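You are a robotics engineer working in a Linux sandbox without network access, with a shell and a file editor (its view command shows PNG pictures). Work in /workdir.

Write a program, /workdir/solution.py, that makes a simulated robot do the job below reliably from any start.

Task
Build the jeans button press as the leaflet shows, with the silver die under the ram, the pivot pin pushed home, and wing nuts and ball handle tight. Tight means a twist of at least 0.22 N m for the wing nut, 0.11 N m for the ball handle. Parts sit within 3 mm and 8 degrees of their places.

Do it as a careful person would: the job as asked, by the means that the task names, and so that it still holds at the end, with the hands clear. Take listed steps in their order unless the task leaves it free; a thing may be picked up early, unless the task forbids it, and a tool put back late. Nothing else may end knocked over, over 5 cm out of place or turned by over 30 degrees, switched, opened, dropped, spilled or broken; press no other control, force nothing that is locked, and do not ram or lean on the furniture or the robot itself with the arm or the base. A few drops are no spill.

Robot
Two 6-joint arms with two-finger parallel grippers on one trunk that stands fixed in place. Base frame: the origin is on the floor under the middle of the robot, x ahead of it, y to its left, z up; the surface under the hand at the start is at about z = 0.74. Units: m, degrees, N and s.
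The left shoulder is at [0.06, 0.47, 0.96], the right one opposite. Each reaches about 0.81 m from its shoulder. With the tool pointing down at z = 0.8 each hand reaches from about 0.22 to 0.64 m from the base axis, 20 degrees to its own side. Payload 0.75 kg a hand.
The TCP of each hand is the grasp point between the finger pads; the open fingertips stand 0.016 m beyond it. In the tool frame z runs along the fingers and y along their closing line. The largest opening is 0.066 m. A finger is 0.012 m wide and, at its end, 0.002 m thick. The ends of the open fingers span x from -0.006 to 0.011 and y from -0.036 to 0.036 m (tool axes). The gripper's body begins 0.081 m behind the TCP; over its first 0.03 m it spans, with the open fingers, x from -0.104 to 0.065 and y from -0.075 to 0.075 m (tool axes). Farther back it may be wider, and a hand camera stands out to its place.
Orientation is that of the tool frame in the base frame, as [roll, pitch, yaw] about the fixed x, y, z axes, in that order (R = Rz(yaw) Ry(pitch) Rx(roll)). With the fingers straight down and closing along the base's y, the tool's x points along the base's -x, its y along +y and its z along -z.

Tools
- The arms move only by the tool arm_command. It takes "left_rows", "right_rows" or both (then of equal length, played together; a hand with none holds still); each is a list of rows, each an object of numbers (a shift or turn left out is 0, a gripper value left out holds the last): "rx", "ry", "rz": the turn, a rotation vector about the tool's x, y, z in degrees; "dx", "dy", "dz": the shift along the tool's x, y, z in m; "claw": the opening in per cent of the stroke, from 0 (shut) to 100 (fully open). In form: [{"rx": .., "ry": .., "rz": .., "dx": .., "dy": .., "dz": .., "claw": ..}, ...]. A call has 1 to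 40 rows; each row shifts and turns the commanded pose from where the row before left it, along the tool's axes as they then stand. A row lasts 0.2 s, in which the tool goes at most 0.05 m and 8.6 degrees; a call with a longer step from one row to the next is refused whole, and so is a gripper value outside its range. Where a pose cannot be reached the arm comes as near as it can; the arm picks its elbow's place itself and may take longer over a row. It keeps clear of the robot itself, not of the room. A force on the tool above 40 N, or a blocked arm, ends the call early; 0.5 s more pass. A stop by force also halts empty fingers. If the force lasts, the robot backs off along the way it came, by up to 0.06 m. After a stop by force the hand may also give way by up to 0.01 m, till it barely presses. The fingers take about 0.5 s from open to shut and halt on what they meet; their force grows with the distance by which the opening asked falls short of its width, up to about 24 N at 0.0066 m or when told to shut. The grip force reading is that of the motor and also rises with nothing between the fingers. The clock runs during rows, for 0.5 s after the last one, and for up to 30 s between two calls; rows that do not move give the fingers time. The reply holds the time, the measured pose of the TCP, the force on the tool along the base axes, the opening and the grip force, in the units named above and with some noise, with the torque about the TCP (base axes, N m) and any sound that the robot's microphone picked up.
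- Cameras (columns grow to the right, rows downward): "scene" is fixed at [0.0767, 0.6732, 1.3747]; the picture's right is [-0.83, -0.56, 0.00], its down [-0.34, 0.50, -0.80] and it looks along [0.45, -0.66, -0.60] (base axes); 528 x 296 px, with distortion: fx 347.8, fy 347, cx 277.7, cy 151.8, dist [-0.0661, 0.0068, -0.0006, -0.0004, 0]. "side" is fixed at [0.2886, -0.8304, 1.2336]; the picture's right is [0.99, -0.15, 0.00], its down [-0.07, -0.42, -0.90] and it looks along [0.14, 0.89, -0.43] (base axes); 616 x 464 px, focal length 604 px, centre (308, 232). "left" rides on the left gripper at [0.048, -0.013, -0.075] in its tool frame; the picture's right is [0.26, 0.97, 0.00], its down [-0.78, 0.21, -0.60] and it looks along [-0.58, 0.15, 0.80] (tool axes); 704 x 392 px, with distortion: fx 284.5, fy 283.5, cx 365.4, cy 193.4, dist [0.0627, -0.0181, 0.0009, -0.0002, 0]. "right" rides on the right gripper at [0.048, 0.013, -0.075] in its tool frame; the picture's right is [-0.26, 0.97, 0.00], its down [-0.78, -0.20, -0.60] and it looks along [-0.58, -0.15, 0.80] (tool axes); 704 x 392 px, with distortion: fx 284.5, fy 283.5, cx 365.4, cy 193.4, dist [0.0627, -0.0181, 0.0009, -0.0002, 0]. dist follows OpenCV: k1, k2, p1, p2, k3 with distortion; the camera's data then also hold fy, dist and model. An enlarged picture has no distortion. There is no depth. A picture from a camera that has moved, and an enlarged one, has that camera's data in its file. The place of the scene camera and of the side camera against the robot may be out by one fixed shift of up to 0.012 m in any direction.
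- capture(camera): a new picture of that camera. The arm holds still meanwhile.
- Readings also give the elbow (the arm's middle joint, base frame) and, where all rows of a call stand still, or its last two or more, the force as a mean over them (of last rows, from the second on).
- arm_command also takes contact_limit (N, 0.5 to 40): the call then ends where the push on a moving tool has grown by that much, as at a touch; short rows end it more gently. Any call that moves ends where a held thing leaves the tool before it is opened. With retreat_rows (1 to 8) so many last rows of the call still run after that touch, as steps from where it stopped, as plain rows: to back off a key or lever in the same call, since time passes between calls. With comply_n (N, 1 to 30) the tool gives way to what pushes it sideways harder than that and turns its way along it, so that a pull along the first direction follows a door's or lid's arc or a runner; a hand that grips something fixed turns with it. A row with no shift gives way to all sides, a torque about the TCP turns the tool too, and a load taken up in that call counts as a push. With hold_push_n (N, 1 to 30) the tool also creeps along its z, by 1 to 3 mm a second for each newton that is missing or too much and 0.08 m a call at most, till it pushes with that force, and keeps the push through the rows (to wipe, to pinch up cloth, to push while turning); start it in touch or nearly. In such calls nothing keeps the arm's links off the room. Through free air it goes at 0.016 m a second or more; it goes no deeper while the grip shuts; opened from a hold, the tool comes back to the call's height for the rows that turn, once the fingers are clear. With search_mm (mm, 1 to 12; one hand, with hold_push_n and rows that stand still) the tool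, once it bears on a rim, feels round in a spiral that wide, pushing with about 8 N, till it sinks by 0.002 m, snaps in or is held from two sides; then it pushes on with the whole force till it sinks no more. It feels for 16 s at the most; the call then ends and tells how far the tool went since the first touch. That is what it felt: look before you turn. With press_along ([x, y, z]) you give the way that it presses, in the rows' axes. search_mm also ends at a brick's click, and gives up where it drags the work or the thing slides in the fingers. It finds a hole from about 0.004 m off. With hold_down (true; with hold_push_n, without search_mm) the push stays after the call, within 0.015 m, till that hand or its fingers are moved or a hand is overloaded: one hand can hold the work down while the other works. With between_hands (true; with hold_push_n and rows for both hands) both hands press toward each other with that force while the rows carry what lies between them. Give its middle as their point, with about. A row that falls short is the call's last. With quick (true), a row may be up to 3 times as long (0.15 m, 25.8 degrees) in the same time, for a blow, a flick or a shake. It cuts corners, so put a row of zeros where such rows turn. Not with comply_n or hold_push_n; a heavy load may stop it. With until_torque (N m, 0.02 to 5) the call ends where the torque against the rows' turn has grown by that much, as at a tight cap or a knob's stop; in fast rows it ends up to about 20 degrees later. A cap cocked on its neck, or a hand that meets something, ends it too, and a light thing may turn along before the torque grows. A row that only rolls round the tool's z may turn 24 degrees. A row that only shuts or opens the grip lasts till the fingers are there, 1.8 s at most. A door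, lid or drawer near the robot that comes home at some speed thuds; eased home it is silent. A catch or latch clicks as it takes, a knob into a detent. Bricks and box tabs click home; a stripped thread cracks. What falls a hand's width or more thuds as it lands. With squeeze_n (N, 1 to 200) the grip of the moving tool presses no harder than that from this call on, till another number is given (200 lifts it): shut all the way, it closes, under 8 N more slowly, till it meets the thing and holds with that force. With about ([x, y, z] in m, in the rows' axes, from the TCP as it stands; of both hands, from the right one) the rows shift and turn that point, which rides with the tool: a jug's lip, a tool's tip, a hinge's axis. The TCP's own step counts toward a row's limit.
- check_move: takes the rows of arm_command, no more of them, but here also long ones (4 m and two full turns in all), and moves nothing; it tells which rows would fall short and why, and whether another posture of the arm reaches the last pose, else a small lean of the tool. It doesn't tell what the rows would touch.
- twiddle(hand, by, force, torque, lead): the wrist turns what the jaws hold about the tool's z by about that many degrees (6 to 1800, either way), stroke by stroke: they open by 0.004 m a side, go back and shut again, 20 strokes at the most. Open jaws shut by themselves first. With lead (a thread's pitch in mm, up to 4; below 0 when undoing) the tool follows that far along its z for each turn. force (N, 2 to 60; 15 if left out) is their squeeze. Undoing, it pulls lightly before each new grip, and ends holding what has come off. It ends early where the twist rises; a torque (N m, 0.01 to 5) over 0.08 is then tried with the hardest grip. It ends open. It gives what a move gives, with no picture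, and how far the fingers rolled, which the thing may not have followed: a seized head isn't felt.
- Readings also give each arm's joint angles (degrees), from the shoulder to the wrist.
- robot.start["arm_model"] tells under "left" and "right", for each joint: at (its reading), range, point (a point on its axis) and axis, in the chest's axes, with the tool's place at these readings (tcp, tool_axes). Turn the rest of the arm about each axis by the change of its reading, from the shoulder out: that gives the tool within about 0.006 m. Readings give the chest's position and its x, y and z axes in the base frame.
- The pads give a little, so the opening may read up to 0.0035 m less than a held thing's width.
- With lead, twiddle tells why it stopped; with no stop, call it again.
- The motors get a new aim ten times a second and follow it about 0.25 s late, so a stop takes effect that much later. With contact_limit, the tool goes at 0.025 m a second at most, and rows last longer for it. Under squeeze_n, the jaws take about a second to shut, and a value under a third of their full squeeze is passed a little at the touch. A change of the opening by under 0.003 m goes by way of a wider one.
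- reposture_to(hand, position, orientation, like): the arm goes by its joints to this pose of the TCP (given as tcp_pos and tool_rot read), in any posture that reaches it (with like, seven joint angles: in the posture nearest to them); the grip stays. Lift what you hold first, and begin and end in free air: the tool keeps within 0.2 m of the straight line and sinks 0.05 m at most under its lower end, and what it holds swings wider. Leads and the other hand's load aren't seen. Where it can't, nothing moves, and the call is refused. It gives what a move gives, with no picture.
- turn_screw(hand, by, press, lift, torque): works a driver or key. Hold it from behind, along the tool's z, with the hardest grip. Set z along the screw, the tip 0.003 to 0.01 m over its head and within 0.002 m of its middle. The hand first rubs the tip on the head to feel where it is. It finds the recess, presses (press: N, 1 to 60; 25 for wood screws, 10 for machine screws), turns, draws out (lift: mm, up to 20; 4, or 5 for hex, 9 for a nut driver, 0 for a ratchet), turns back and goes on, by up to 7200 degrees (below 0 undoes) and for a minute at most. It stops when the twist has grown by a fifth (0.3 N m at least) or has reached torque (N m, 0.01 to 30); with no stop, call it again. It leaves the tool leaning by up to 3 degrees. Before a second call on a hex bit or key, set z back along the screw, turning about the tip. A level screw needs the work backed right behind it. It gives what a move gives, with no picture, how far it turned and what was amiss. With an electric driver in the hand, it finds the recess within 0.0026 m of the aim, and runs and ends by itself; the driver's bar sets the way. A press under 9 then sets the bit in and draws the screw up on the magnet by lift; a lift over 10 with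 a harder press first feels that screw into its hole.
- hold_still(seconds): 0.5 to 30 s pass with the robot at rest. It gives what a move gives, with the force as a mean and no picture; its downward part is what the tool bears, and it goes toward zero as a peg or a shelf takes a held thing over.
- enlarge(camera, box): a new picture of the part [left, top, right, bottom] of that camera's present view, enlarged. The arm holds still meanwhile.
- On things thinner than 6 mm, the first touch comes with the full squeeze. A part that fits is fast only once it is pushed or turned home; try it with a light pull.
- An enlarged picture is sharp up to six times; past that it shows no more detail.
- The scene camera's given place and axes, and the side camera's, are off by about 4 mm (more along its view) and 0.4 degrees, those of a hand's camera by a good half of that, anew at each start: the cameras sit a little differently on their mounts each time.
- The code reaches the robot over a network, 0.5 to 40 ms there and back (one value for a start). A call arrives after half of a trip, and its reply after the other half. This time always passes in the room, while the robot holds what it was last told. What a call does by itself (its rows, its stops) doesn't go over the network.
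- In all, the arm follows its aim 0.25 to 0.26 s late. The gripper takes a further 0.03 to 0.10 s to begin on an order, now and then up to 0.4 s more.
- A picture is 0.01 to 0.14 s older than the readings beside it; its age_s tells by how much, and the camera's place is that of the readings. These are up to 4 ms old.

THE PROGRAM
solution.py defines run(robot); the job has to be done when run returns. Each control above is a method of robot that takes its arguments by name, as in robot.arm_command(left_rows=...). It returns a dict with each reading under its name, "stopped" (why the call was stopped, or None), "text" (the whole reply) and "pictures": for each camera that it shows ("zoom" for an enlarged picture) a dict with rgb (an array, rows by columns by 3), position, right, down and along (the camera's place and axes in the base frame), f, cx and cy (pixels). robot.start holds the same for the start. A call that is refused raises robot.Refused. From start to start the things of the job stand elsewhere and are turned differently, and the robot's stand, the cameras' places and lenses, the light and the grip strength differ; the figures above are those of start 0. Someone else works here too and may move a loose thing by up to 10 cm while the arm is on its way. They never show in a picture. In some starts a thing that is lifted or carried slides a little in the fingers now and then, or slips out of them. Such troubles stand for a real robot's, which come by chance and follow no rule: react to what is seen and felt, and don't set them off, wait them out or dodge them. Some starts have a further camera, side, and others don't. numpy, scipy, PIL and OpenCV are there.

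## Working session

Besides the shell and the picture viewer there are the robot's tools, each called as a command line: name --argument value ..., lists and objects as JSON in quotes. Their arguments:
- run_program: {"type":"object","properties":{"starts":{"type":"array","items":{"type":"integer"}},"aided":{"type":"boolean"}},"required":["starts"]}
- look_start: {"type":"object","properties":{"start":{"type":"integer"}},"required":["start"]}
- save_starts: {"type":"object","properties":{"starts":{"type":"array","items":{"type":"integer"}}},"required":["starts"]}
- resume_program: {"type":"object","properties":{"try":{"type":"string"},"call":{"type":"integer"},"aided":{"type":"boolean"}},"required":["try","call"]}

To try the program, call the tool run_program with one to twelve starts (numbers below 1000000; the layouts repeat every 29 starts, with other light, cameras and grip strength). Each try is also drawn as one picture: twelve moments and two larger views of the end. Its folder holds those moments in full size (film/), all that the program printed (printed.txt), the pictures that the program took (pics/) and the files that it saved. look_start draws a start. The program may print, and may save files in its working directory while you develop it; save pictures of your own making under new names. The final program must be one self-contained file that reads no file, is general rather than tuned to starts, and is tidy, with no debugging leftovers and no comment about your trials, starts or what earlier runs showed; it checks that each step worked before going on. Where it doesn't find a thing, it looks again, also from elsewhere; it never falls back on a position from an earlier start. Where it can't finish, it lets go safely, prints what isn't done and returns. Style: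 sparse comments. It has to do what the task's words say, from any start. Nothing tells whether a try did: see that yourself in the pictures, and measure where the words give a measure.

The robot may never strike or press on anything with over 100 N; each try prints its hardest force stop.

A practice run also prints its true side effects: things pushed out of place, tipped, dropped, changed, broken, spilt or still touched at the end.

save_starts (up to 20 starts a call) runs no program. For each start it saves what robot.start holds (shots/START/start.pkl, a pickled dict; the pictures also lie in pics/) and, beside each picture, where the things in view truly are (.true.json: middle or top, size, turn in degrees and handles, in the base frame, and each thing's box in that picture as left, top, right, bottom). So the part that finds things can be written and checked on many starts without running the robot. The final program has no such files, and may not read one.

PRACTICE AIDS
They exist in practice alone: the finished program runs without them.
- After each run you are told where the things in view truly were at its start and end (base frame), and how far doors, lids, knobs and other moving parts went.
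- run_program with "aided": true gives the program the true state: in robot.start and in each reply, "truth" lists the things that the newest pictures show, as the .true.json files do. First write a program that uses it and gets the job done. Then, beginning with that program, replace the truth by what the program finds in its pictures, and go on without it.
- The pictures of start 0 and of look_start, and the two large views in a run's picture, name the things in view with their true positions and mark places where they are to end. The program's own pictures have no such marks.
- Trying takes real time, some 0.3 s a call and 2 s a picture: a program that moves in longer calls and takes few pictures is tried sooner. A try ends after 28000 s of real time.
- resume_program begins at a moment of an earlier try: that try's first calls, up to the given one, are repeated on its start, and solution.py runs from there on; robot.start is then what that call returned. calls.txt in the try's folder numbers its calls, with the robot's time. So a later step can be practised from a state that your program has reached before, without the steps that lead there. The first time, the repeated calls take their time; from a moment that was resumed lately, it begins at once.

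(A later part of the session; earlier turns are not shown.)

```bash
cd /workdir; wc -l src/*.py; cat mk.sh; cat src/kin.py src/cam.py
```

```text
   371 src/arm.py
   165 src/cam.py
    89 src/devlog.py
   258 src/find.py
    83 src/fit.py
   481 src/job.py
   130 src/kin.py
   341 src/plan.py
   222 src/scene.py
   151 src/shapes.py
  2291 total
#!/bin/sh
# mk.sh files... : dev build
cd /workdir; cat src/kin.py src/cam.py src/shapes.py src/fit.py src/arm.py src/scene.py src/plan.py $(ls src/find.py 2>/dev/null) src/job.py src/devlog.py "$@" > solution.py && python -c "compile(open('solution.py').read(),'s','exec')"
import copy
import functools
import itertools
import math

import numpy as np
import cv2
from scipy.optimize import linprog
from scipy.spatial import ConvexHull, cKDTree
from scipy.spatial.transform import Rotation

UP = np.array([0.0, 0.0, 1.0])
DEG = math.pi / 180
BOARD_Z, TABLE_Z, GRID = 0.746, 0.740, 0.02
STROKE = 0.066


def unit(v):
    v = np.asarray(v, float)
    return v / max(np.linalg.norm(v), 1e-12)


def rot(v):
    return cv2.Rodrigues(np.asarray(v, float))[0]


def rotvec(R):
    return Rotation.from_matrix(R).as_rotvec()


def rot_y(a):
    c, s = math.cos(a), math.sin(a)
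    return np.array([[c, 0, s], [0, 1, 0], [-s, 0, c]])


def rot_z(a):
    c, s = math.cos(a), math.sin(a)
    return np.array([[c, -s, 0], [s, c, 0], [0, 0, 1]])


def pose(R=None, p=(0, 0, 0)):
    T = np.eye(4)
    if R is not None:
        T[:3, :3] = R
    T[:3, 3] = p
    return T


def inv(T):
    return pose(T[:3, :3].T, -T[:3, :3].T @ T[:3, 3])


def apply(T, P):
    return np.asarray(P, float) @ T[:3, :3].T + T[:3, 3]


def shifted(T, d):
    return pose(T[:3, :3], T[:3, 3] + np.asarray(d, float))


def at(T, x, y, z, R=None):
    return T @ pose(R, np.array([x, y, z]) / 1000)


def wrap(a):
    return (a + math.pi) % (2 * math.pi) - math.pi


def tool_axes(yaw, tilt, roll=0.0):
    """Fingers down, leaning by tilt so that they point toward yaw."""
    return rot_z(yaw) @ rot_y(math.pi - tilt) @ rot_z(roll)


def angle_between(A, B):
    return math.acos(max(-1.0, min(1.0, (np.sum(A[:3, :3] * B[:3, :3]) - 1) / 2)))


def between(A, B, share):
    return pose(A[:3, :3] @ rot(rotvec(A[:3, :3].T @ B[:3, :3]) * share), A[:3, 3] + (B[:3, 3] - A[:3, 3]) * share)


def turned(T, centre, turn):
    R = rot(turn)
    return pose(R, centre - R @ centre) @ T


def matched(T, other):
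    """T, spun about its own z to be as like the other pose as it can."""
    M = T[:3, :3].T @ other[:3, :3]
    return T @ pose(rot_z(math.atan2(M[1, 0] - M[0, 1], M[0, 0] + M[1, 1])))


class Chain:
    UPPER, FORE, HAND, CRANK = 0.3059, 0.300, 0.1997, 11.31 * DEG
    LOW = np.radians([-150, -95, 11.31, -172, -103, -173])
    HIGH = np.radians([150, 70, 170, 172, 124, 173])

    def __init__(self, shoulder):
        self.shoulder = np.asarray(shoulder, float)

    def frames(self, q):
        A = rot_z(q[0])
        elbow = self.shoulder + A @ rot_y(q[1] + self.CRANK)[:, 2] * self.UPPER
        F = A @ rot_y(q[1] + q[2])
        wrist = elbow + F[:, 2] * self.FORE
        G = F @ rot_z(q[3])
        R = G @ rot_y(q[4]) @ rot_z(q[5])
        axes = np.array([UP, A[:, 1], A[:, 1], F[:, 2], G[:, 1], R[:, 2]])
        points = np.array([self.shoulder, self.shoulder, elbow, wrist, wrist, wrist])
        return pose(R, wrist + R[:, 2] * self.HAND), axes, points

    def fk(self, q):
        return self.frames(q)[0]

    def solve(self, T, near=None):
        """Elbow-up joint angles for one pose or many, and the wrist's distance from the shoulder."""
        w = T[..., :3, 3] - T[..., :3, 2] * self.HAND - self.shoulder
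        stretch = np.linalg.norm(w, axis=-1)
        a, b, d = self.UPPER, self.FORE, np.clip(stretch, 0.1, 0.605)
        lean = np.arctan2(np.hypot(w[..., 0], w[..., 1]), w[..., 2])
        q0 = np.arctan2(w[..., 1], w[..., 0])
        q1 = lean - np.arccos((a * a + d * d - b * b) / (2 * a * d)) - self.CRANK
        q2 = np.pi - np.arccos((a * a + b * b - d * d) / (2 * a * b)) + self.CRANK
        c0, s0, c, s = (f(q)[..., None] for q in (q0, q1 + q2) for f in (np.cos, np.sin))
        out, side, up = c0 * T[..., 0, :3] + s0 * T[..., 1, :3], c0 * T[..., 1, :3] - s0 * T[..., 0, :3], T[..., 2, :3]
        under, along = c * out - s * up, s * out + c * up
        q3, q5 = np.arctan2(side[..., 2], under[..., 2]), np.arctan2(along[..., 1], -along[..., 0])
        q4 = np.arccos(np.clip(along[..., 2], -1, 1))
        flip = np.abs(q3 * 0.75 if near is None else wrap(q3 - near[3])) > np.pi / 2
        return np.stack([q0, q1, q2, wrap(q3 + np.pi * flip), q4 * (1 - 2 * flip), wrap(q5 + np.pi * flip)], -1), stretch


class View:
    """A picture with its lens; T takes camera coordinates to the world."""

    def __init__(self, pic):
        self.rgb = np.asarray(pic['rgb'])
        self.h, self.w = self.rgb.shape[:2]
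        self.f = np.array([pic['f'], pic.get('fy', pic['f'])], float)
        self.c = np.array([pic['cx'], pic['cy']], float) - 0.5
        self.dist = np.array(pic.get('dist', [0] * 5), float)
        u, _, vt = np.linalg.svd(np.column_stack([pic['right'], pic['down'], pic['along']]))
        self.told = pose(u @ vt, pic['position'])
        self.T = self.told.copy()
        self.blockers, self.grey = [], np.full(3, 110.0)
        self._blurred = {}

    def blurred(self, sigma):
        sigma = round(2 ** (round(2 * math.log2(sigma)) / 2), 2)
        if sigma not in self._blurred:
            self._blurred[sigma] = cv2.GaussianBlur(self.rgb.astype(np.float32), (0, 0), sigma)
        return self._blurred[sigma]

    def _warp(self, n):
        k1, k2, p1, p2, k3 = self.dist
        x, y = n[..., 0], n[..., 1]
        r = np.minimum(x * x + y * y, 2.6)
        g = 1 + r * (k1 + r * (k2 + r * k3))
        return np.stack([x * g + 2 * p1 * x * y + p2 * (r + 2 * x * x),
                         y * g + p1 * (r + 2 * y * y) + 2 * p2 * x * y], -1)

    def pixels(self, C):
        n = C[..., :2] / np.maximum(C[..., 2:], 1e-4)
        return (self._warp(n) if self.dist.any() else n) * self.f + self.c

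    def project(self, P):
        return self.pixels((np.asarray(P, float) - self.T[:3, 3]) @ self.T[:3, :3])

    def normalised(self, px):
        d = (np.asarray(px, float) - self.c) / self.f
        n = d
        for _ in range(8 if self.dist.any() else 0):
            n = n + d - self._warp(n)
        return np.concatenate([n, np.ones_like(n[..., :1])], -1)

    def on_level(self, px, z):
        d = self.normalised(px) @ self.T[:3, :3].T
        return self.T[:3, 3] + d * ((z - self.T[2, 3]) / np.minimum(d[..., 2:], -1e-6))

    def inside(self, px, margin=0):
        return ((px[..., 0] >= margin) & (px[..., 0] <= self.w - 1 - margin)
                & (px[..., 1] >= margin) & (px[..., 1] <= self.h - 1 - margin))


def sample(img, px):
    px = np.asarray(px, np.float32)
    flat = px.reshape(-1, 2)
    pad = -len(flat) % 256
    flat = np.concatenate([flat, np.zeros((pad, 2), np.float32)]).reshape(-1, 256, 2)
    if not len(flat):
        return np.zeros(px.shape[:-1] + img.shape[2:], img.dtype)
    out = cv2.remap(img, flat, None, cv2.INTER_LINEAR, borderMode=cv2.BORDER_REPLICATE)
    out = out.reshape((-1,) + img.shape[2:])
    return out[:len(out) - pad].reshape(px.shape[:-1] + img.shape[2:])


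def grid_marks(view, sigma=1.0):
    """Points on thin pale lines over an even grey ground, and the lines' directions."""
    col = cv2.GaussianBlur(view.rgb.astype(np.float32), (0, 0), sigma)
    g = np.log(col.mean(2) + 8)
    xx, yy = cv2.Sobel(g, -1, 2, 0, ksize=3) / 4, cv2.Sobel(g, -1, 0, 2, ksize=3) / 4
    xy = cv2.Sobel(g, -1, 1, 1, ksize=3) / 4
    strength = np.hypot((xx - yy) / 2, xy) - (xx + yy) / 2
    a, b = cv2.GaussianBlur((yy - xx) / 2, (0, 0), 2), cv2.GaussianBlur(-xy, (0, 0), 2)
    v, u = np.nonzero((strength > 0.008) & (np.hypot(a, b) > 0.0018))
    angle = np.arctan2(b[v, u], a[v, u]) / 2
    n = np.column_stack([np.cos(angle), np.sin(angle)])
    p = np.column_stack([u, v]).astype(float)
    lo, mid, hi = sample(strength, p - n), strength[v, u], sample(strength, p + n)
    keep = (mid > lo) & (mid >= hi) & view.inside(p, 5)
    p, n = p[keep], n[keep]
    p = p + n * (0.5 * (lo - hi) / np.minimum(lo - 2 * mid + hi, -1e-9))[keep, None]
    one, two, top = sample(col, p - 3.5 * sigma * n), sample(col, p + 3.5 * sigma * n), sample(col, p)
    level = one.mean(1) + 5
    keep = ((np.abs(one - two).max(1) < 0.1 * level) & (np.ptp(one, axis=1) < 0.42 * level)
            & (one[:, 0] < 1.17 * one[:, 2]) & (level > 35) & (level < 215) & (top.mean(1) < 1.6 * level))
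    return p[keep], np.column_stack([-n[keep, 1], n[keep, 0]])


def ground_colours(view):
    p, t = grid_marks(view)
    colours = sample(view.blurred(1), p + 3.5 * t[:, ::-1] * (1, -1))
    return colours[colours.mean(1) > 65]


def level_by_grid(view, p, t, R):
    """Turns R till the marks' directions run along the world's x and y."""
    n = np.cross(view.normalised(p), view.normalised(p + t))
    n /= np.linalg.norm(n, axis=1, keepdims=True)
    for width in (0.2, 0.14, 0.1, 0.07, 0.05, 0.04, 0.03, 0.03):
        m = n @ R.T
        axis = (np.abs(m[:, 1]) < np.abs(m[:, 0])).astype(int)
        r = m[np.arange(len(m)), axis]
        J = np.cross(m, np.eye(3)[axis])
        w = 1 / (1 + (r / width) ** 2) ** 2
        R = rot(-np.linalg.solve((J.T * w) @ J + 0.5 * np.eye(3), J.T @ (w * r))) @ R
    return R, 1 - axis, np.abs(r) < 0.09


def grid_residuals(T, rays, across, focal):
    """Distance in pixels of each mark from the nearest grid line, and its change with the pose."""
    d = rays @ T[:3, :3].T
    hit = T[:3, 3] + d * ((BOARD_Z - T[2, 3]) / np.minimum(d[:, 2:], -1e-3))
    i = np.arange(len(d))
    line = np.round(hit[i, across] / GRID) * GRID
    foot = hit.copy()
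    foot[i, across] = line
    arm = foot - T[:3, 3]
    n = np.cross(arm, np.eye(3)[1 - across])
    n /= np.linalg.norm(n, axis=1, keepdims=True)
    dist = np.linalg.norm(arm, axis=1)
    e = d / np.linalg.norm(d, axis=1, keepdims=True)
    r = focal * np.sum(n * e, 1)
    J = focal * np.hstack([n / dist[:, None], np.cross(e, n)])
    spacing = focal * GRID * np.abs(n[i, across]) / dist
    return r, J, spacing


def nudge(T, x):
    return pose(rot(x[3:]) @ T[:3, :3], T[:3, 3] + x[:3])


def fit_grid(view, T, spread=0.1):
    """The camera's pose over the board's grid, up to whole squares, and its information matrix."""
    p, t = grid_marks(view)
    ray = view.normalised(p) @ T[:3, :3].T
    keep = ray[:, 2] < -0.35 * np.linalg.norm(ray, axis=1)
    p, t = p[keep], t[keep]
    if len(p) < 200:
        return None
    R, across, good = level_by_grid(view, p, t, T[:3, :3])
    rays, across = view.normalised(p[good]), across[good]
    if min(np.sum(across == 0), np.sum(across == 1)) < 60:
        return None
    d = rays @ R.T
    slope = d[:, :2] / -d[:, 2:]
    centre = np.median(slope, 0)
    weight = np.exp(-np.sum((slope - centre) ** 2, 1) / (2 * (0.07 / (T[2, 3] - BOARD_Z)) ** 2))
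    heights = (T[2, 3] - BOARD_Z) * np.exp(np.linspace(-spread, spread, 41))
    sums = [np.exp(2j * np.pi / GRID * np.outer(heights, slope[across == k, k])) @ weight[across == k] for k in (0, 1)]
    best = np.argmax(np.abs(sums[0]) + np.abs(sums[1]))
    place = np.array([-np.angle(sums[k][best]) * GRID / (2 * np.pi) for k in (0, 1)])
    T = pose(R, [*place, BOARD_Z + heights[best]])
    apart = np.linalg.norm(slope - centre, axis=1) * heights[best]
    for radius, width in ((0.06, 0.2), (0.08, 0.15), (0.12, 0.12), (0.18, 0.1), (0.3, 0.06), (0.5, 0.04), (0.5, 0.03)):
        r, J, spacing = grid_residuals(T, rays, across, view.f[0])
        scale = np.maximum(width * spacing, 0.4) if radius < 0.3 else np.clip(width * spacing, 0.4, 1.0)
        w = (spacing > 6) / (1 + (r / scale) ** 2) ** 2 / (1 + (apart / radius) ** 6)
        H = (J.T * w) @ J
        T = nudge(T, -np.linalg.solve(H + np.diag([1e3] * 3 + [3e3] * 3), J.T @ (w * r)))
    r, J, spacing = grid_residuals(T, rays, across, view.f[0])
    near = (np.abs(r) < 0.8) & (spacing > 6)
    if min(np.sum(near & (across == k)) for k in (0, 1)) < 60 or near.sum() < 0.55 * np.sum(spacing > 6):
        return None
    return T, H
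```

```bash
cd /workdir; cat src/arm.py
```

```text
MASS = {'frame': (0.55, (0.009, 0, 0.055)), 'ram': (0.1, (0, 0, 0.05)), 'lever': (0.12, (0.01, 0, 0.01))}
TIP = np.array([0.0032, 0, 0.0165])


class Setback(Exception):
    """A step did not work and has to be taken up again."""


class Halted(Setback):
    """A move was ended early by the robot."""


def weights(across, tilt, way=UP, along=None, twist=None):
    """Weights for a shift and a turn that matter from so many mm and degrees on, across and along a way."""
    A, W = np.outer(way, way), np.zeros((6, 6))
    W[:3, :3] = ((np.eye(3) - A) / across + A / (along or across)) * 1000
    W[3:, 3:] = ((np.eye(3) - np.outer(UP, UP)) / tilt + np.outer(UP, UP) / (twist or tilt)) / DEG
    return W


class Arm:
    """One arm: its calibration against the board, and moves that allow for the joints' friction.

    The world's frame is the board's: its top is at BOARD_Z and its grid lines lie at multiples of GRID.
    """

    STICK = np.radians([0.2, 0.28, 0.35, 0.45, 0.35, 0.45])
    SPREAD = np.r_[np.full(6, 1.6 * DEG), np.full(3, 0.5 * DEG), np.full(3, 0.003), 0.1, 0.1, 0.005, 0.5 * DEG, 0.5 * DEG]

    def __init__(self, robot, side):
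        self.robot, self.side = robot, side
        self.sign = 1 if side == 'left' else -1
        start = robot.start
        self.chain = Chain(np.round(np.add(start['arm_model'][side]['point'][1], start['chest position']), 3))
        self.take(start)
        self.aim = self.told
        self.lens = inv(self.told) @ View(start['pictures'][side]).told
        self.bias = np.zeros(6)
        self.adopt(np.zeros(17))
        self.sightings, self.tip, self.grey = [], TIP, np.full(3, 110.0)
        self.learnt = np.zeros((2, 6))
        self.held = self.hold = self.stance = None
        self.in_step = self.parked = False

    def take(self, reply):
        side = self.side
        self.told = pose(Rotation.from_euler('xyz', reply[side + '_tool_rot'], degrees=True).as_matrix(), reply[side + '_tcp_pos'])
        q = np.radians(np.delete(reply[side + '_joint angles'], 2)) * [-self.sign, 1, 1, -self.sign, 1, -self.sign]
        T, axes, points = self.chain.frames(q)
        J = np.vstack([np.cross(axes, T[:3, 3] - points).T * 14, axes.T, np.eye(6)])
        miss = np.r_[(self.told[:3, 3] - T[:3, 3]) * 14, rotvec(self.told[:3, :3] @ T[:3, :3].T), np.zeros(6)]
        self.q = q + np.linalg.lstsq(J, miss, rcond=None)[0]
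        self.width = reply[side + '_gripper_width']
        self.torque = np.array(reply[side + '_ft_torque'])

    def adopt(self, errors):
        """Takes these errors of the joints' zeros, the camera's turn and shift, and the arm's own shift and tilt."""
        self.errors = errors
        self.mount = pose(rot(errors[6:9]), errors[9:12])
        self.stand = shifted(turned(np.eye(4), self.chain.shoulder, np.r_[errors[15:], 0]), errors[12:15])

    def fk(self, q):
        return self.stand @ self.chain.fk(q + self.errors[:6])

    def solve(self, T, near=None):
        """Joint readings for one pose or many, the stretch of the arm, and how far the joints are from their limits."""
        q, stretch = self.chain.solve(inv(self.stand) @ T, near)
        q = q - self.errors[:6]
        return q, stretch, np.minimum(q - Chain.LOW, Chain.HIGH - q).min(-1)

    def ik(self, T, near=None, reach=0.6):
        q, stretch, spare = self.solve(T, near)
        return q if 0.15 < stretch < reach and spare > 0 else None

    @property
    def heavy(self):
        return bool(self.held) and self.held[0].kind == 'frame'

    @property
    def twist(self):
        """The torque with which the tool turns clockwise about the vertical: the mean of two ways to reckon it."""
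        along = self.told[:3, 2]
        return (self.torque[2] + self.torque @ along / along[2]) / 2

    @property
    def tool(self):
        return self.fk(self.q)

    def camera(self, q, told):
        return self.fk(q) @ self.mount @ inv(self.chain.fk(q)) @ nudge(told, -self.bias)

    def eye(self, tool):
        return tool @ self.mount @ self.lens

    def facing(self, point, distance, yaw, slant, spin=0.0):
        """The tool's pose at which its camera sees the point above the fingers, looking toward yaw."""
        ray = rot_z(yaw) @ [math.sin(slant), 0, -math.cos(slant)]
        right = rot(ray * spin) @ rot_z(yaw)[:, 1]
        R = np.column_stack([right, np.cross(ray, right), ray]) @ rot([-0.38, 0, 0])
        return pose(R, point - ray * distance) @ inv(self.eye(np.eye(4)))

    def _seen(self, picture):
        view = View(picture)
        view.arm, view.q = self, self.q
        view.fingers = fingers(round(self.width * 1000))
        return self.locate(view)

    def locate(self, view):
        view.T = self.camera(view.q, view.told)
        view.tool = view.T @ inv(self.eye(np.eye(4)))
        view.blockers, view.grey = [(view.fingers, view.tool, 0.0005)], self.grey
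        return view

    def look(self):
        return self._seen(self.robot.capture(camera=self.side)['pictures'][self.side])

    def outlook(self, tool):
        """The view that the camera would have from this pose of the tool."""
        view = View(self.robot.start['pictures'][self.side])
        view.T = self.eye(tool)
        return view

    def zoom(self, points, border=0.008):
        """An enlarged picture of these points, or None if they are out of view."""
        whole = self.outlook(self.tool)
        px = whole.project(points)
        if not whole.inside(px).any():
            return None
        size = np.array([whole.w, whole.h])
        rim = border * whole.f[0] / np.linalg.norm(np.mean(points, 0) - whole.T[:3, 3])
        low, high = np.maximum(px.min(0) - rim, 0), np.minimum(px.max(0) + rim, size)
        half = size / 2 * np.clip(np.max((high - low) / size), 1 / 5, 1)
        centre = np.clip((low + high) / 2, half, size - half)
        return self.enlarged([*(centre - half), *(centre + half)])

    def enlarged(self, box):
        return self._seen(self.robot.enlarge(camera=self.side, box=[float(v) for v in box])['pictures']['zoom'])

    def _misses(self, errors):
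        """How far the fingertips and the camera's poses are from where these errors put them."""
        self.adopt(errors)
        misses = [np.r_[TIP - apply(self.mount, self.tip), 0, 0, 0]]
        for q, told, T, _ in self.sightings:
            C = self.camera(q, told)
            misses.append(np.r_[T[:3, 3] - C[:3, 3], rotvec(T[:3, :3] @ C[:3, :3].T)])
        return np.array(misses)

    def _solve(self, rounds, blur=0.0):
        """Fits the arm's errors to the sightings; blur is the further doubt about their place along the board."""
        errors = self.errors
        slopes = (self._misses(errors)[..., None] - np.stack([self._misses(errors + d * 1e-5) for d in np.eye(len(errors))], -1)) * 1e5
        noises = [np.eye(6) * 0.00025 ** 2] + [noise + np.diag([blur ** 2] * 2 + [0] * 4) for *_, noise in self.sightings]
        for gate in rounds:
            H, pull = np.diag(self.SPREAD ** -2), -errors / self.SPREAD ** 2
            misses = self._misses(errors)
            misses[1:, :2] = (misses[1:, :2] + GRID / 2) % GRID - GRID / 2
            for miss, noise, J in zip(misses, noises, slopes):
                W = np.linalg.inv(noise)
                W = W / (1 + miss @ W @ miss / gate)
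                H, pull = H + J.T @ W @ J, pull + J.T @ W @ miss
            errors = errors + np.linalg.solve(H, pull)
        self.adopt(errors)

    def shift(self, x, y):
        self.adopt(self.errors + np.r_[np.zeros(12), x, y, 0, 0, 0])

    def sight(self, view):
        """Notes where the board's grid puts the camera of this picture."""
        found = fit_grid(view, view.T)
        if found is not None:
            noise = 6 * np.linalg.inv(found[1] + np.eye(6)) + np.diag([0.0003] * 3 + [0.06 * DEG] * 3) ** 2
            self.sightings.append((view.q, view.told, found[0], noise))
        return found is not None

    def calibrate(self, views):
        """Works out the arm's errors, up to whole squares, from pictures of the board made with open fingers."""
        self.gauge_lens(views)
        if sum(self.sight(view) for view in views) < 5:
            raise Setback('the board is not to be seen')
        self._solve((1e5, 1e3, 100, 30), blur=1.0)
        phases = np.exp(2j * np.pi / GRID * self._misses(self.errors)[1:, :2])
        self.shift(*np.angle(phases.sum(0)) * GRID / (2 * np.pi))
        self._solve((30, 30), blur=0.003)
        self._solve((100, 30, 30))
        self._solve((30, 30))
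        self.grey = np.median(np.vstack([ground_colours(view) for view in views if not view.dist.any()]), 0)

    def gauge_lens(self, views):
        """Takes the camera's place on the hand, and the bias of its readings, from pictures made at rest."""
        due = [self.chain.fk(view.q) @ self.lens for view in views]
        A = np.vstack([np.hstack([T[:3, :3], np.eye(3)]) for T in due] + [0.3 * np.eye(6)])
        misses = [np.column_stack([view.told[:3, 3] - T[:3, 3], rotvec(view.told[:3, :3] @ T[:3, :3].T)]) for view, T in zip(views, due)]
        x = np.linalg.lstsq(A, np.vstack(misses + [np.zeros((6, 2))]), rcond=None)[0]
        self.lens, self.bias = self.lens @ pose(rot(x[:3, 1]), x[:3, 0]), x[3:].T.ravel()
        mounted = [copy.copy(view) for view in views if not view.dist.any()]
        for view in mounted:
            view.T, view.blockers = self.lens, []
        self.tip = apply(fit_shape(mounted, fingers(66.5), np.eye(4), leeway(4, 0.4), 0.005, pivot=TIP)[0], TIP)

    def turned_to(self, limb, R, near):
        """The joint angles with this waist, shoulder and elbow at which the tool's axes are R, or None."""
        T = self.fk(np.r_[limb, 0, 0, 0])
        return self.ik(pose(R, T[:3, 3] + (R[:, 2] - T[:3, 2]) * Chain.HAND), near, 0.605)

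    def toil(self, q, held):
        """The shoulder's load as a share of what it is sure to lift."""
        return -self.band(q, held)[0, 1] / (4.55 * DEG) + self.learnt[0, 1] / (4.55 * DEG)

    def band(self, q, held=None):
        """How far the aim must lead each joint to turn it backward and forward."""
        T, axes, points = self.chain.frames(q)
        out = np.cross(axes[1], UP)
        elbow, wrist, tip = (np.array([points[2], points[3], T[:3, 3]]) - points[0]) @ out
        weight = 4.7 * elbow + 5.5 * (wrist - elbow) + 1.3 * (tip - wrist)
        sag = np.zeros(6)
        if held or self.held:
            kind, G = held or (self.held[0].kind, self.held[1])
            mass, centre = MASS.get(kind, (0.02, (0, 0, 0)))
            sag = np.sum(np.cross(apply(T @ G, centre) - points, UP * 9.8 * mass) * axes, 1)
        edges = np.radians([[-0.13, -weight, -0.55, 0, -0.25, -0.1], [0.13, 0.45 - 0.35 * weight, -0.05, 0, 0.05, 0.1]])
        return edges + sag / [[1e9, 74, 170, 32, 75, 15], [1e9, 210, 280, 32, 75, 15]] + self.learnt

    def _order(self, aim):
        """Gives the motors these angles; for short ways only."""
        self.aim = self.chain.fk(aim)
        like = np.insert(np.degrees(aim) * [-self.sign, 1, 1, -self.sign, 1, -self.sign], 2, 0)
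        self._call(self.robot.reposture_to, hand=self.side, position=self.aim[:3, 3].tolist(), like=like.tolist(),
                   orientation=Rotation.from_matrix(self.aim[:3, :3]).as_euler('xyz', degrees=True).tolist())
        self.in_step = True

    def resync(self):
        self._order(self.q + self.band(self.q).mean(0))

    def _call(self, control, **arguments):
        try:
            reply = control(**arguments)
            self.take(reply)
            reason = reply['stopped']
        except self.robot.Refused as refusal:
            reason = 'refused: %s' % refusal
        if reason:
            self.aim, self.in_step = self.chain.fk(self.q + self.band(self.q).mean(0)), False
            raise Halted(reason)

    def _send(self, rows, **options):
        for first in range(0, len(rows), 40):
            self._call(self.robot.arm_command, **{self.side + '_rows': rows[first:first + 40]}, **options)

    def _rows_to(self, q):
        return self._rows_toward(self.chain.fk(q))

    def _rows_toward(self, goal):
        start, rows = self.aim, []
        count = 1 + int(max(np.linalg.norm(goal[:3, 3] - start[:3, 3]) / 0.048, angle_between(start, goal) / (8.4 * DEG)))
        for k in range(count):
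            T = between(start, goal, (k + 1) / count)
            step = inv(self.aim) @ T
            rows.append(dict(zip(('dx', 'dy', 'dz', 'rx', 'ry', 'rz'), np.r_[step[:3, 3], np.degrees(rotvec(step[:3, :3]))].tolist())))
            self.aim = T
        return rows

    def drive(self, path, pace=0.03, free=True, rest=False, opening=None, corners=False, **options):
        """Follows joint waypoints at pace m a row. In free air the friction is learnt; rest takes the strain off at the end."""
        first = last = self.q
        way, rows = np.full(6, 0.5), []
        for goal in path:
            A, B = self.chain.fk(last), self.chain.fk(goal)
            turn = max(angle_between(A, B), np.abs(goal - last).max() * 0.7)
            count = 1 + int(max(np.linalg.norm(B[:3, 3] - A[:3, 3]) / pace, turn / min(7.5 * DEG, pace * 5)))
            before, way = way, np.where(np.abs(goal - last) > 0.02 * DEG, goal > last, way)
            for k in range(0 if corners or before[1] == 0.5 else 1, count + 1):
                q = last + (goal - last) * k / count
                low, high = self.band(q)
                rows += self._rows_to(q + low + (high - low) * way)
            first, last = last, goal
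        rows += [{}]
        if rest:
            rows += self._rows_to(last + (low + high) / 2)
        if opening is not None:
            rows[0]['claw'] = min(100.0, 100 * opening / STROKE)
        self._send(rows, **options)
        if free:
            self._learn(first, last, way, 0.3 if rest else 0.6)

    def _learn(self, first, goal, way, gain):
        T, axes, points = self.chain.frames(self.q)
        short = goal - self.q
        short[:3] = np.linalg.solve(np.cross(axes, T[:3, 3] - points)[:3].T, self.chain.fk(goal)[:3, 3] - T[:3, 3])
        short = np.clip(short, -0.8 * DEG, 0.8 * DEG)
        self.learnt[:, 3:] += 0.12 * short[3:] * (abs(goal[4]) > 0.4)
        for j in range(3):
            if way[j] != 0.5:
                self.learnt[int(way[j]), j] += short[j] * gain * (1 if abs(goal[j] - first[j]) > 0.2 * DEG else 0.5)

    def line(self, T, start=None, q=None):
        """Joint waypoints of a straight way to T, or None."""
        start, q = (self.tool, self.q) if start is None else (start, q)
        count = 1 + int(max(np.linalg.norm(T[:3, 3] - start[:3, 3]) / 0.012, angle_between(start, T) / (6 * DEG)))
        path = []
        for k in range(count):
            before, q = q, self.ik(between(start, T, (k + 1) / count), q, 0.604)
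            if q is None or np.abs(q - before).max() > 0.6:
                return None
            path.append(q)
        return path

    def slide(self, T, **options):
        path = self.line(T)
        if path is None:
            raise Halted('out of reach')
        self.drive(path, **options)

    def reaching(self, point, goal):
        """Joint angles that bring a point of the tool to a nearby goal and leave the shoulder alone."""
        q = self.q
        for _ in range(3):
            T, axes, points = self.chain.frames(q)
            J = np.cross(axes, apply(T, point) - points).T * (1, 0, 1, 1, 1, 0)
            q = q + J.T @ np.linalg.solve(J @ J.T + 1e-5 * np.eye(3), goal - apply(self.fk(q), point))
        return q

    def levers(self, point):
        """How a point of the tool shifts and turns with each joint."""
        T, axes, points = self.chain.frames(self.q)
        return np.vstack([np.cross(axes, apply(T, point) - points).T, axes.T])

    def step(self, change, free=True, keep=0.5):
        """Turns the joints a little; keep is the share of their last shortfall that is still pushed for."""
        before, (low, high) = self.q, self.band(self.q)
        aim, sign = self.chain.solve(self.aim, before)[0], np.sign(change) * (np.abs(change) > 0.02 * DEG)
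        edge = np.where(sign > 0, high, low)
        lead = change + keep * sign * np.maximum(sign * (aim - before - edge), 0)
        aim = np.where(sign == 0, aim, before + edge + lead)
        self._order(aim)
        left = (lead - self.q + before) * sign
        moved = (self.q - before) * sign > 0.4 * self.STICK
        gain = free * np.where(moved, 0.35, 0.3 * (left > self.STICK)) * np.abs(sign)
        self.learnt[(sign > 0).astype(int), np.arange(6)] += gain * sign * np.clip(left, -0.6 * DEG, 0.6 * DEG)

    def nudge(self, shift, turn, point, weights, free=True, keep=0.5):
        """Shifts and turns the tool a little about a point, with the joints whose sticking matters least."""
        A, wanted = weights @ self.levers(point), weights @ np.r_[shift, turn]
        lag = self.chain.solve(self.aim, self.q)[0] - self.q
        low, high = self.band(self.q)
        options = []
        for moving in itertools.product((0, 1), (0, 1), (0, 1), (0, 1), (0, 1), (1,)):
            B = A * moving
            change = np.linalg.solve(B.T @ B + np.eye(6) / (3 * DEG) ** 2, B.T @ wanted)
            slack = np.maximum(np.where(change > 0, high - lag, lag - low), 0)
            doubt = (0.3 * self.STICK) ** 2 + (0.12 * slack) ** 2 + (self.heavy and change[1] < 0) * np.eye(6)[1]
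            options.append((np.sum((B @ change - wanted) ** 2) + np.sum(B * B, 0) @ doubt, change))
        self.step(min(options[1:], key=lambda option: option[0])[1], free, keep)

    def miss(self, T, point):
        """The shift of a point of the tool, and the turn, that would bring it to T."""
        now = self.tool
        return apply(T, point) - apply(now, point), rotvec(T[:3, :3] @ now[:3, :3].T)

    def settle(self, T, within=0.001, point=(0.003, 0, 0.012), tries=8):
        """Corrects till the given point of the tool is that near its place in T."""
        for _ in range(tries):
            shift, turn = self.miss(T, point)
            if np.linalg.norm(shift) < within:
                return True
            self.nudge(shift * min(1, 0.008 / np.linalg.norm(shift)), turn, point, weights(0.5, 0.8))
        return False

    def jaws(self, opening, squeeze=200):
        self._send([{'claw': min(100.0, 100 * opening / STROKE)}], squeeze_n=squeeze)
```

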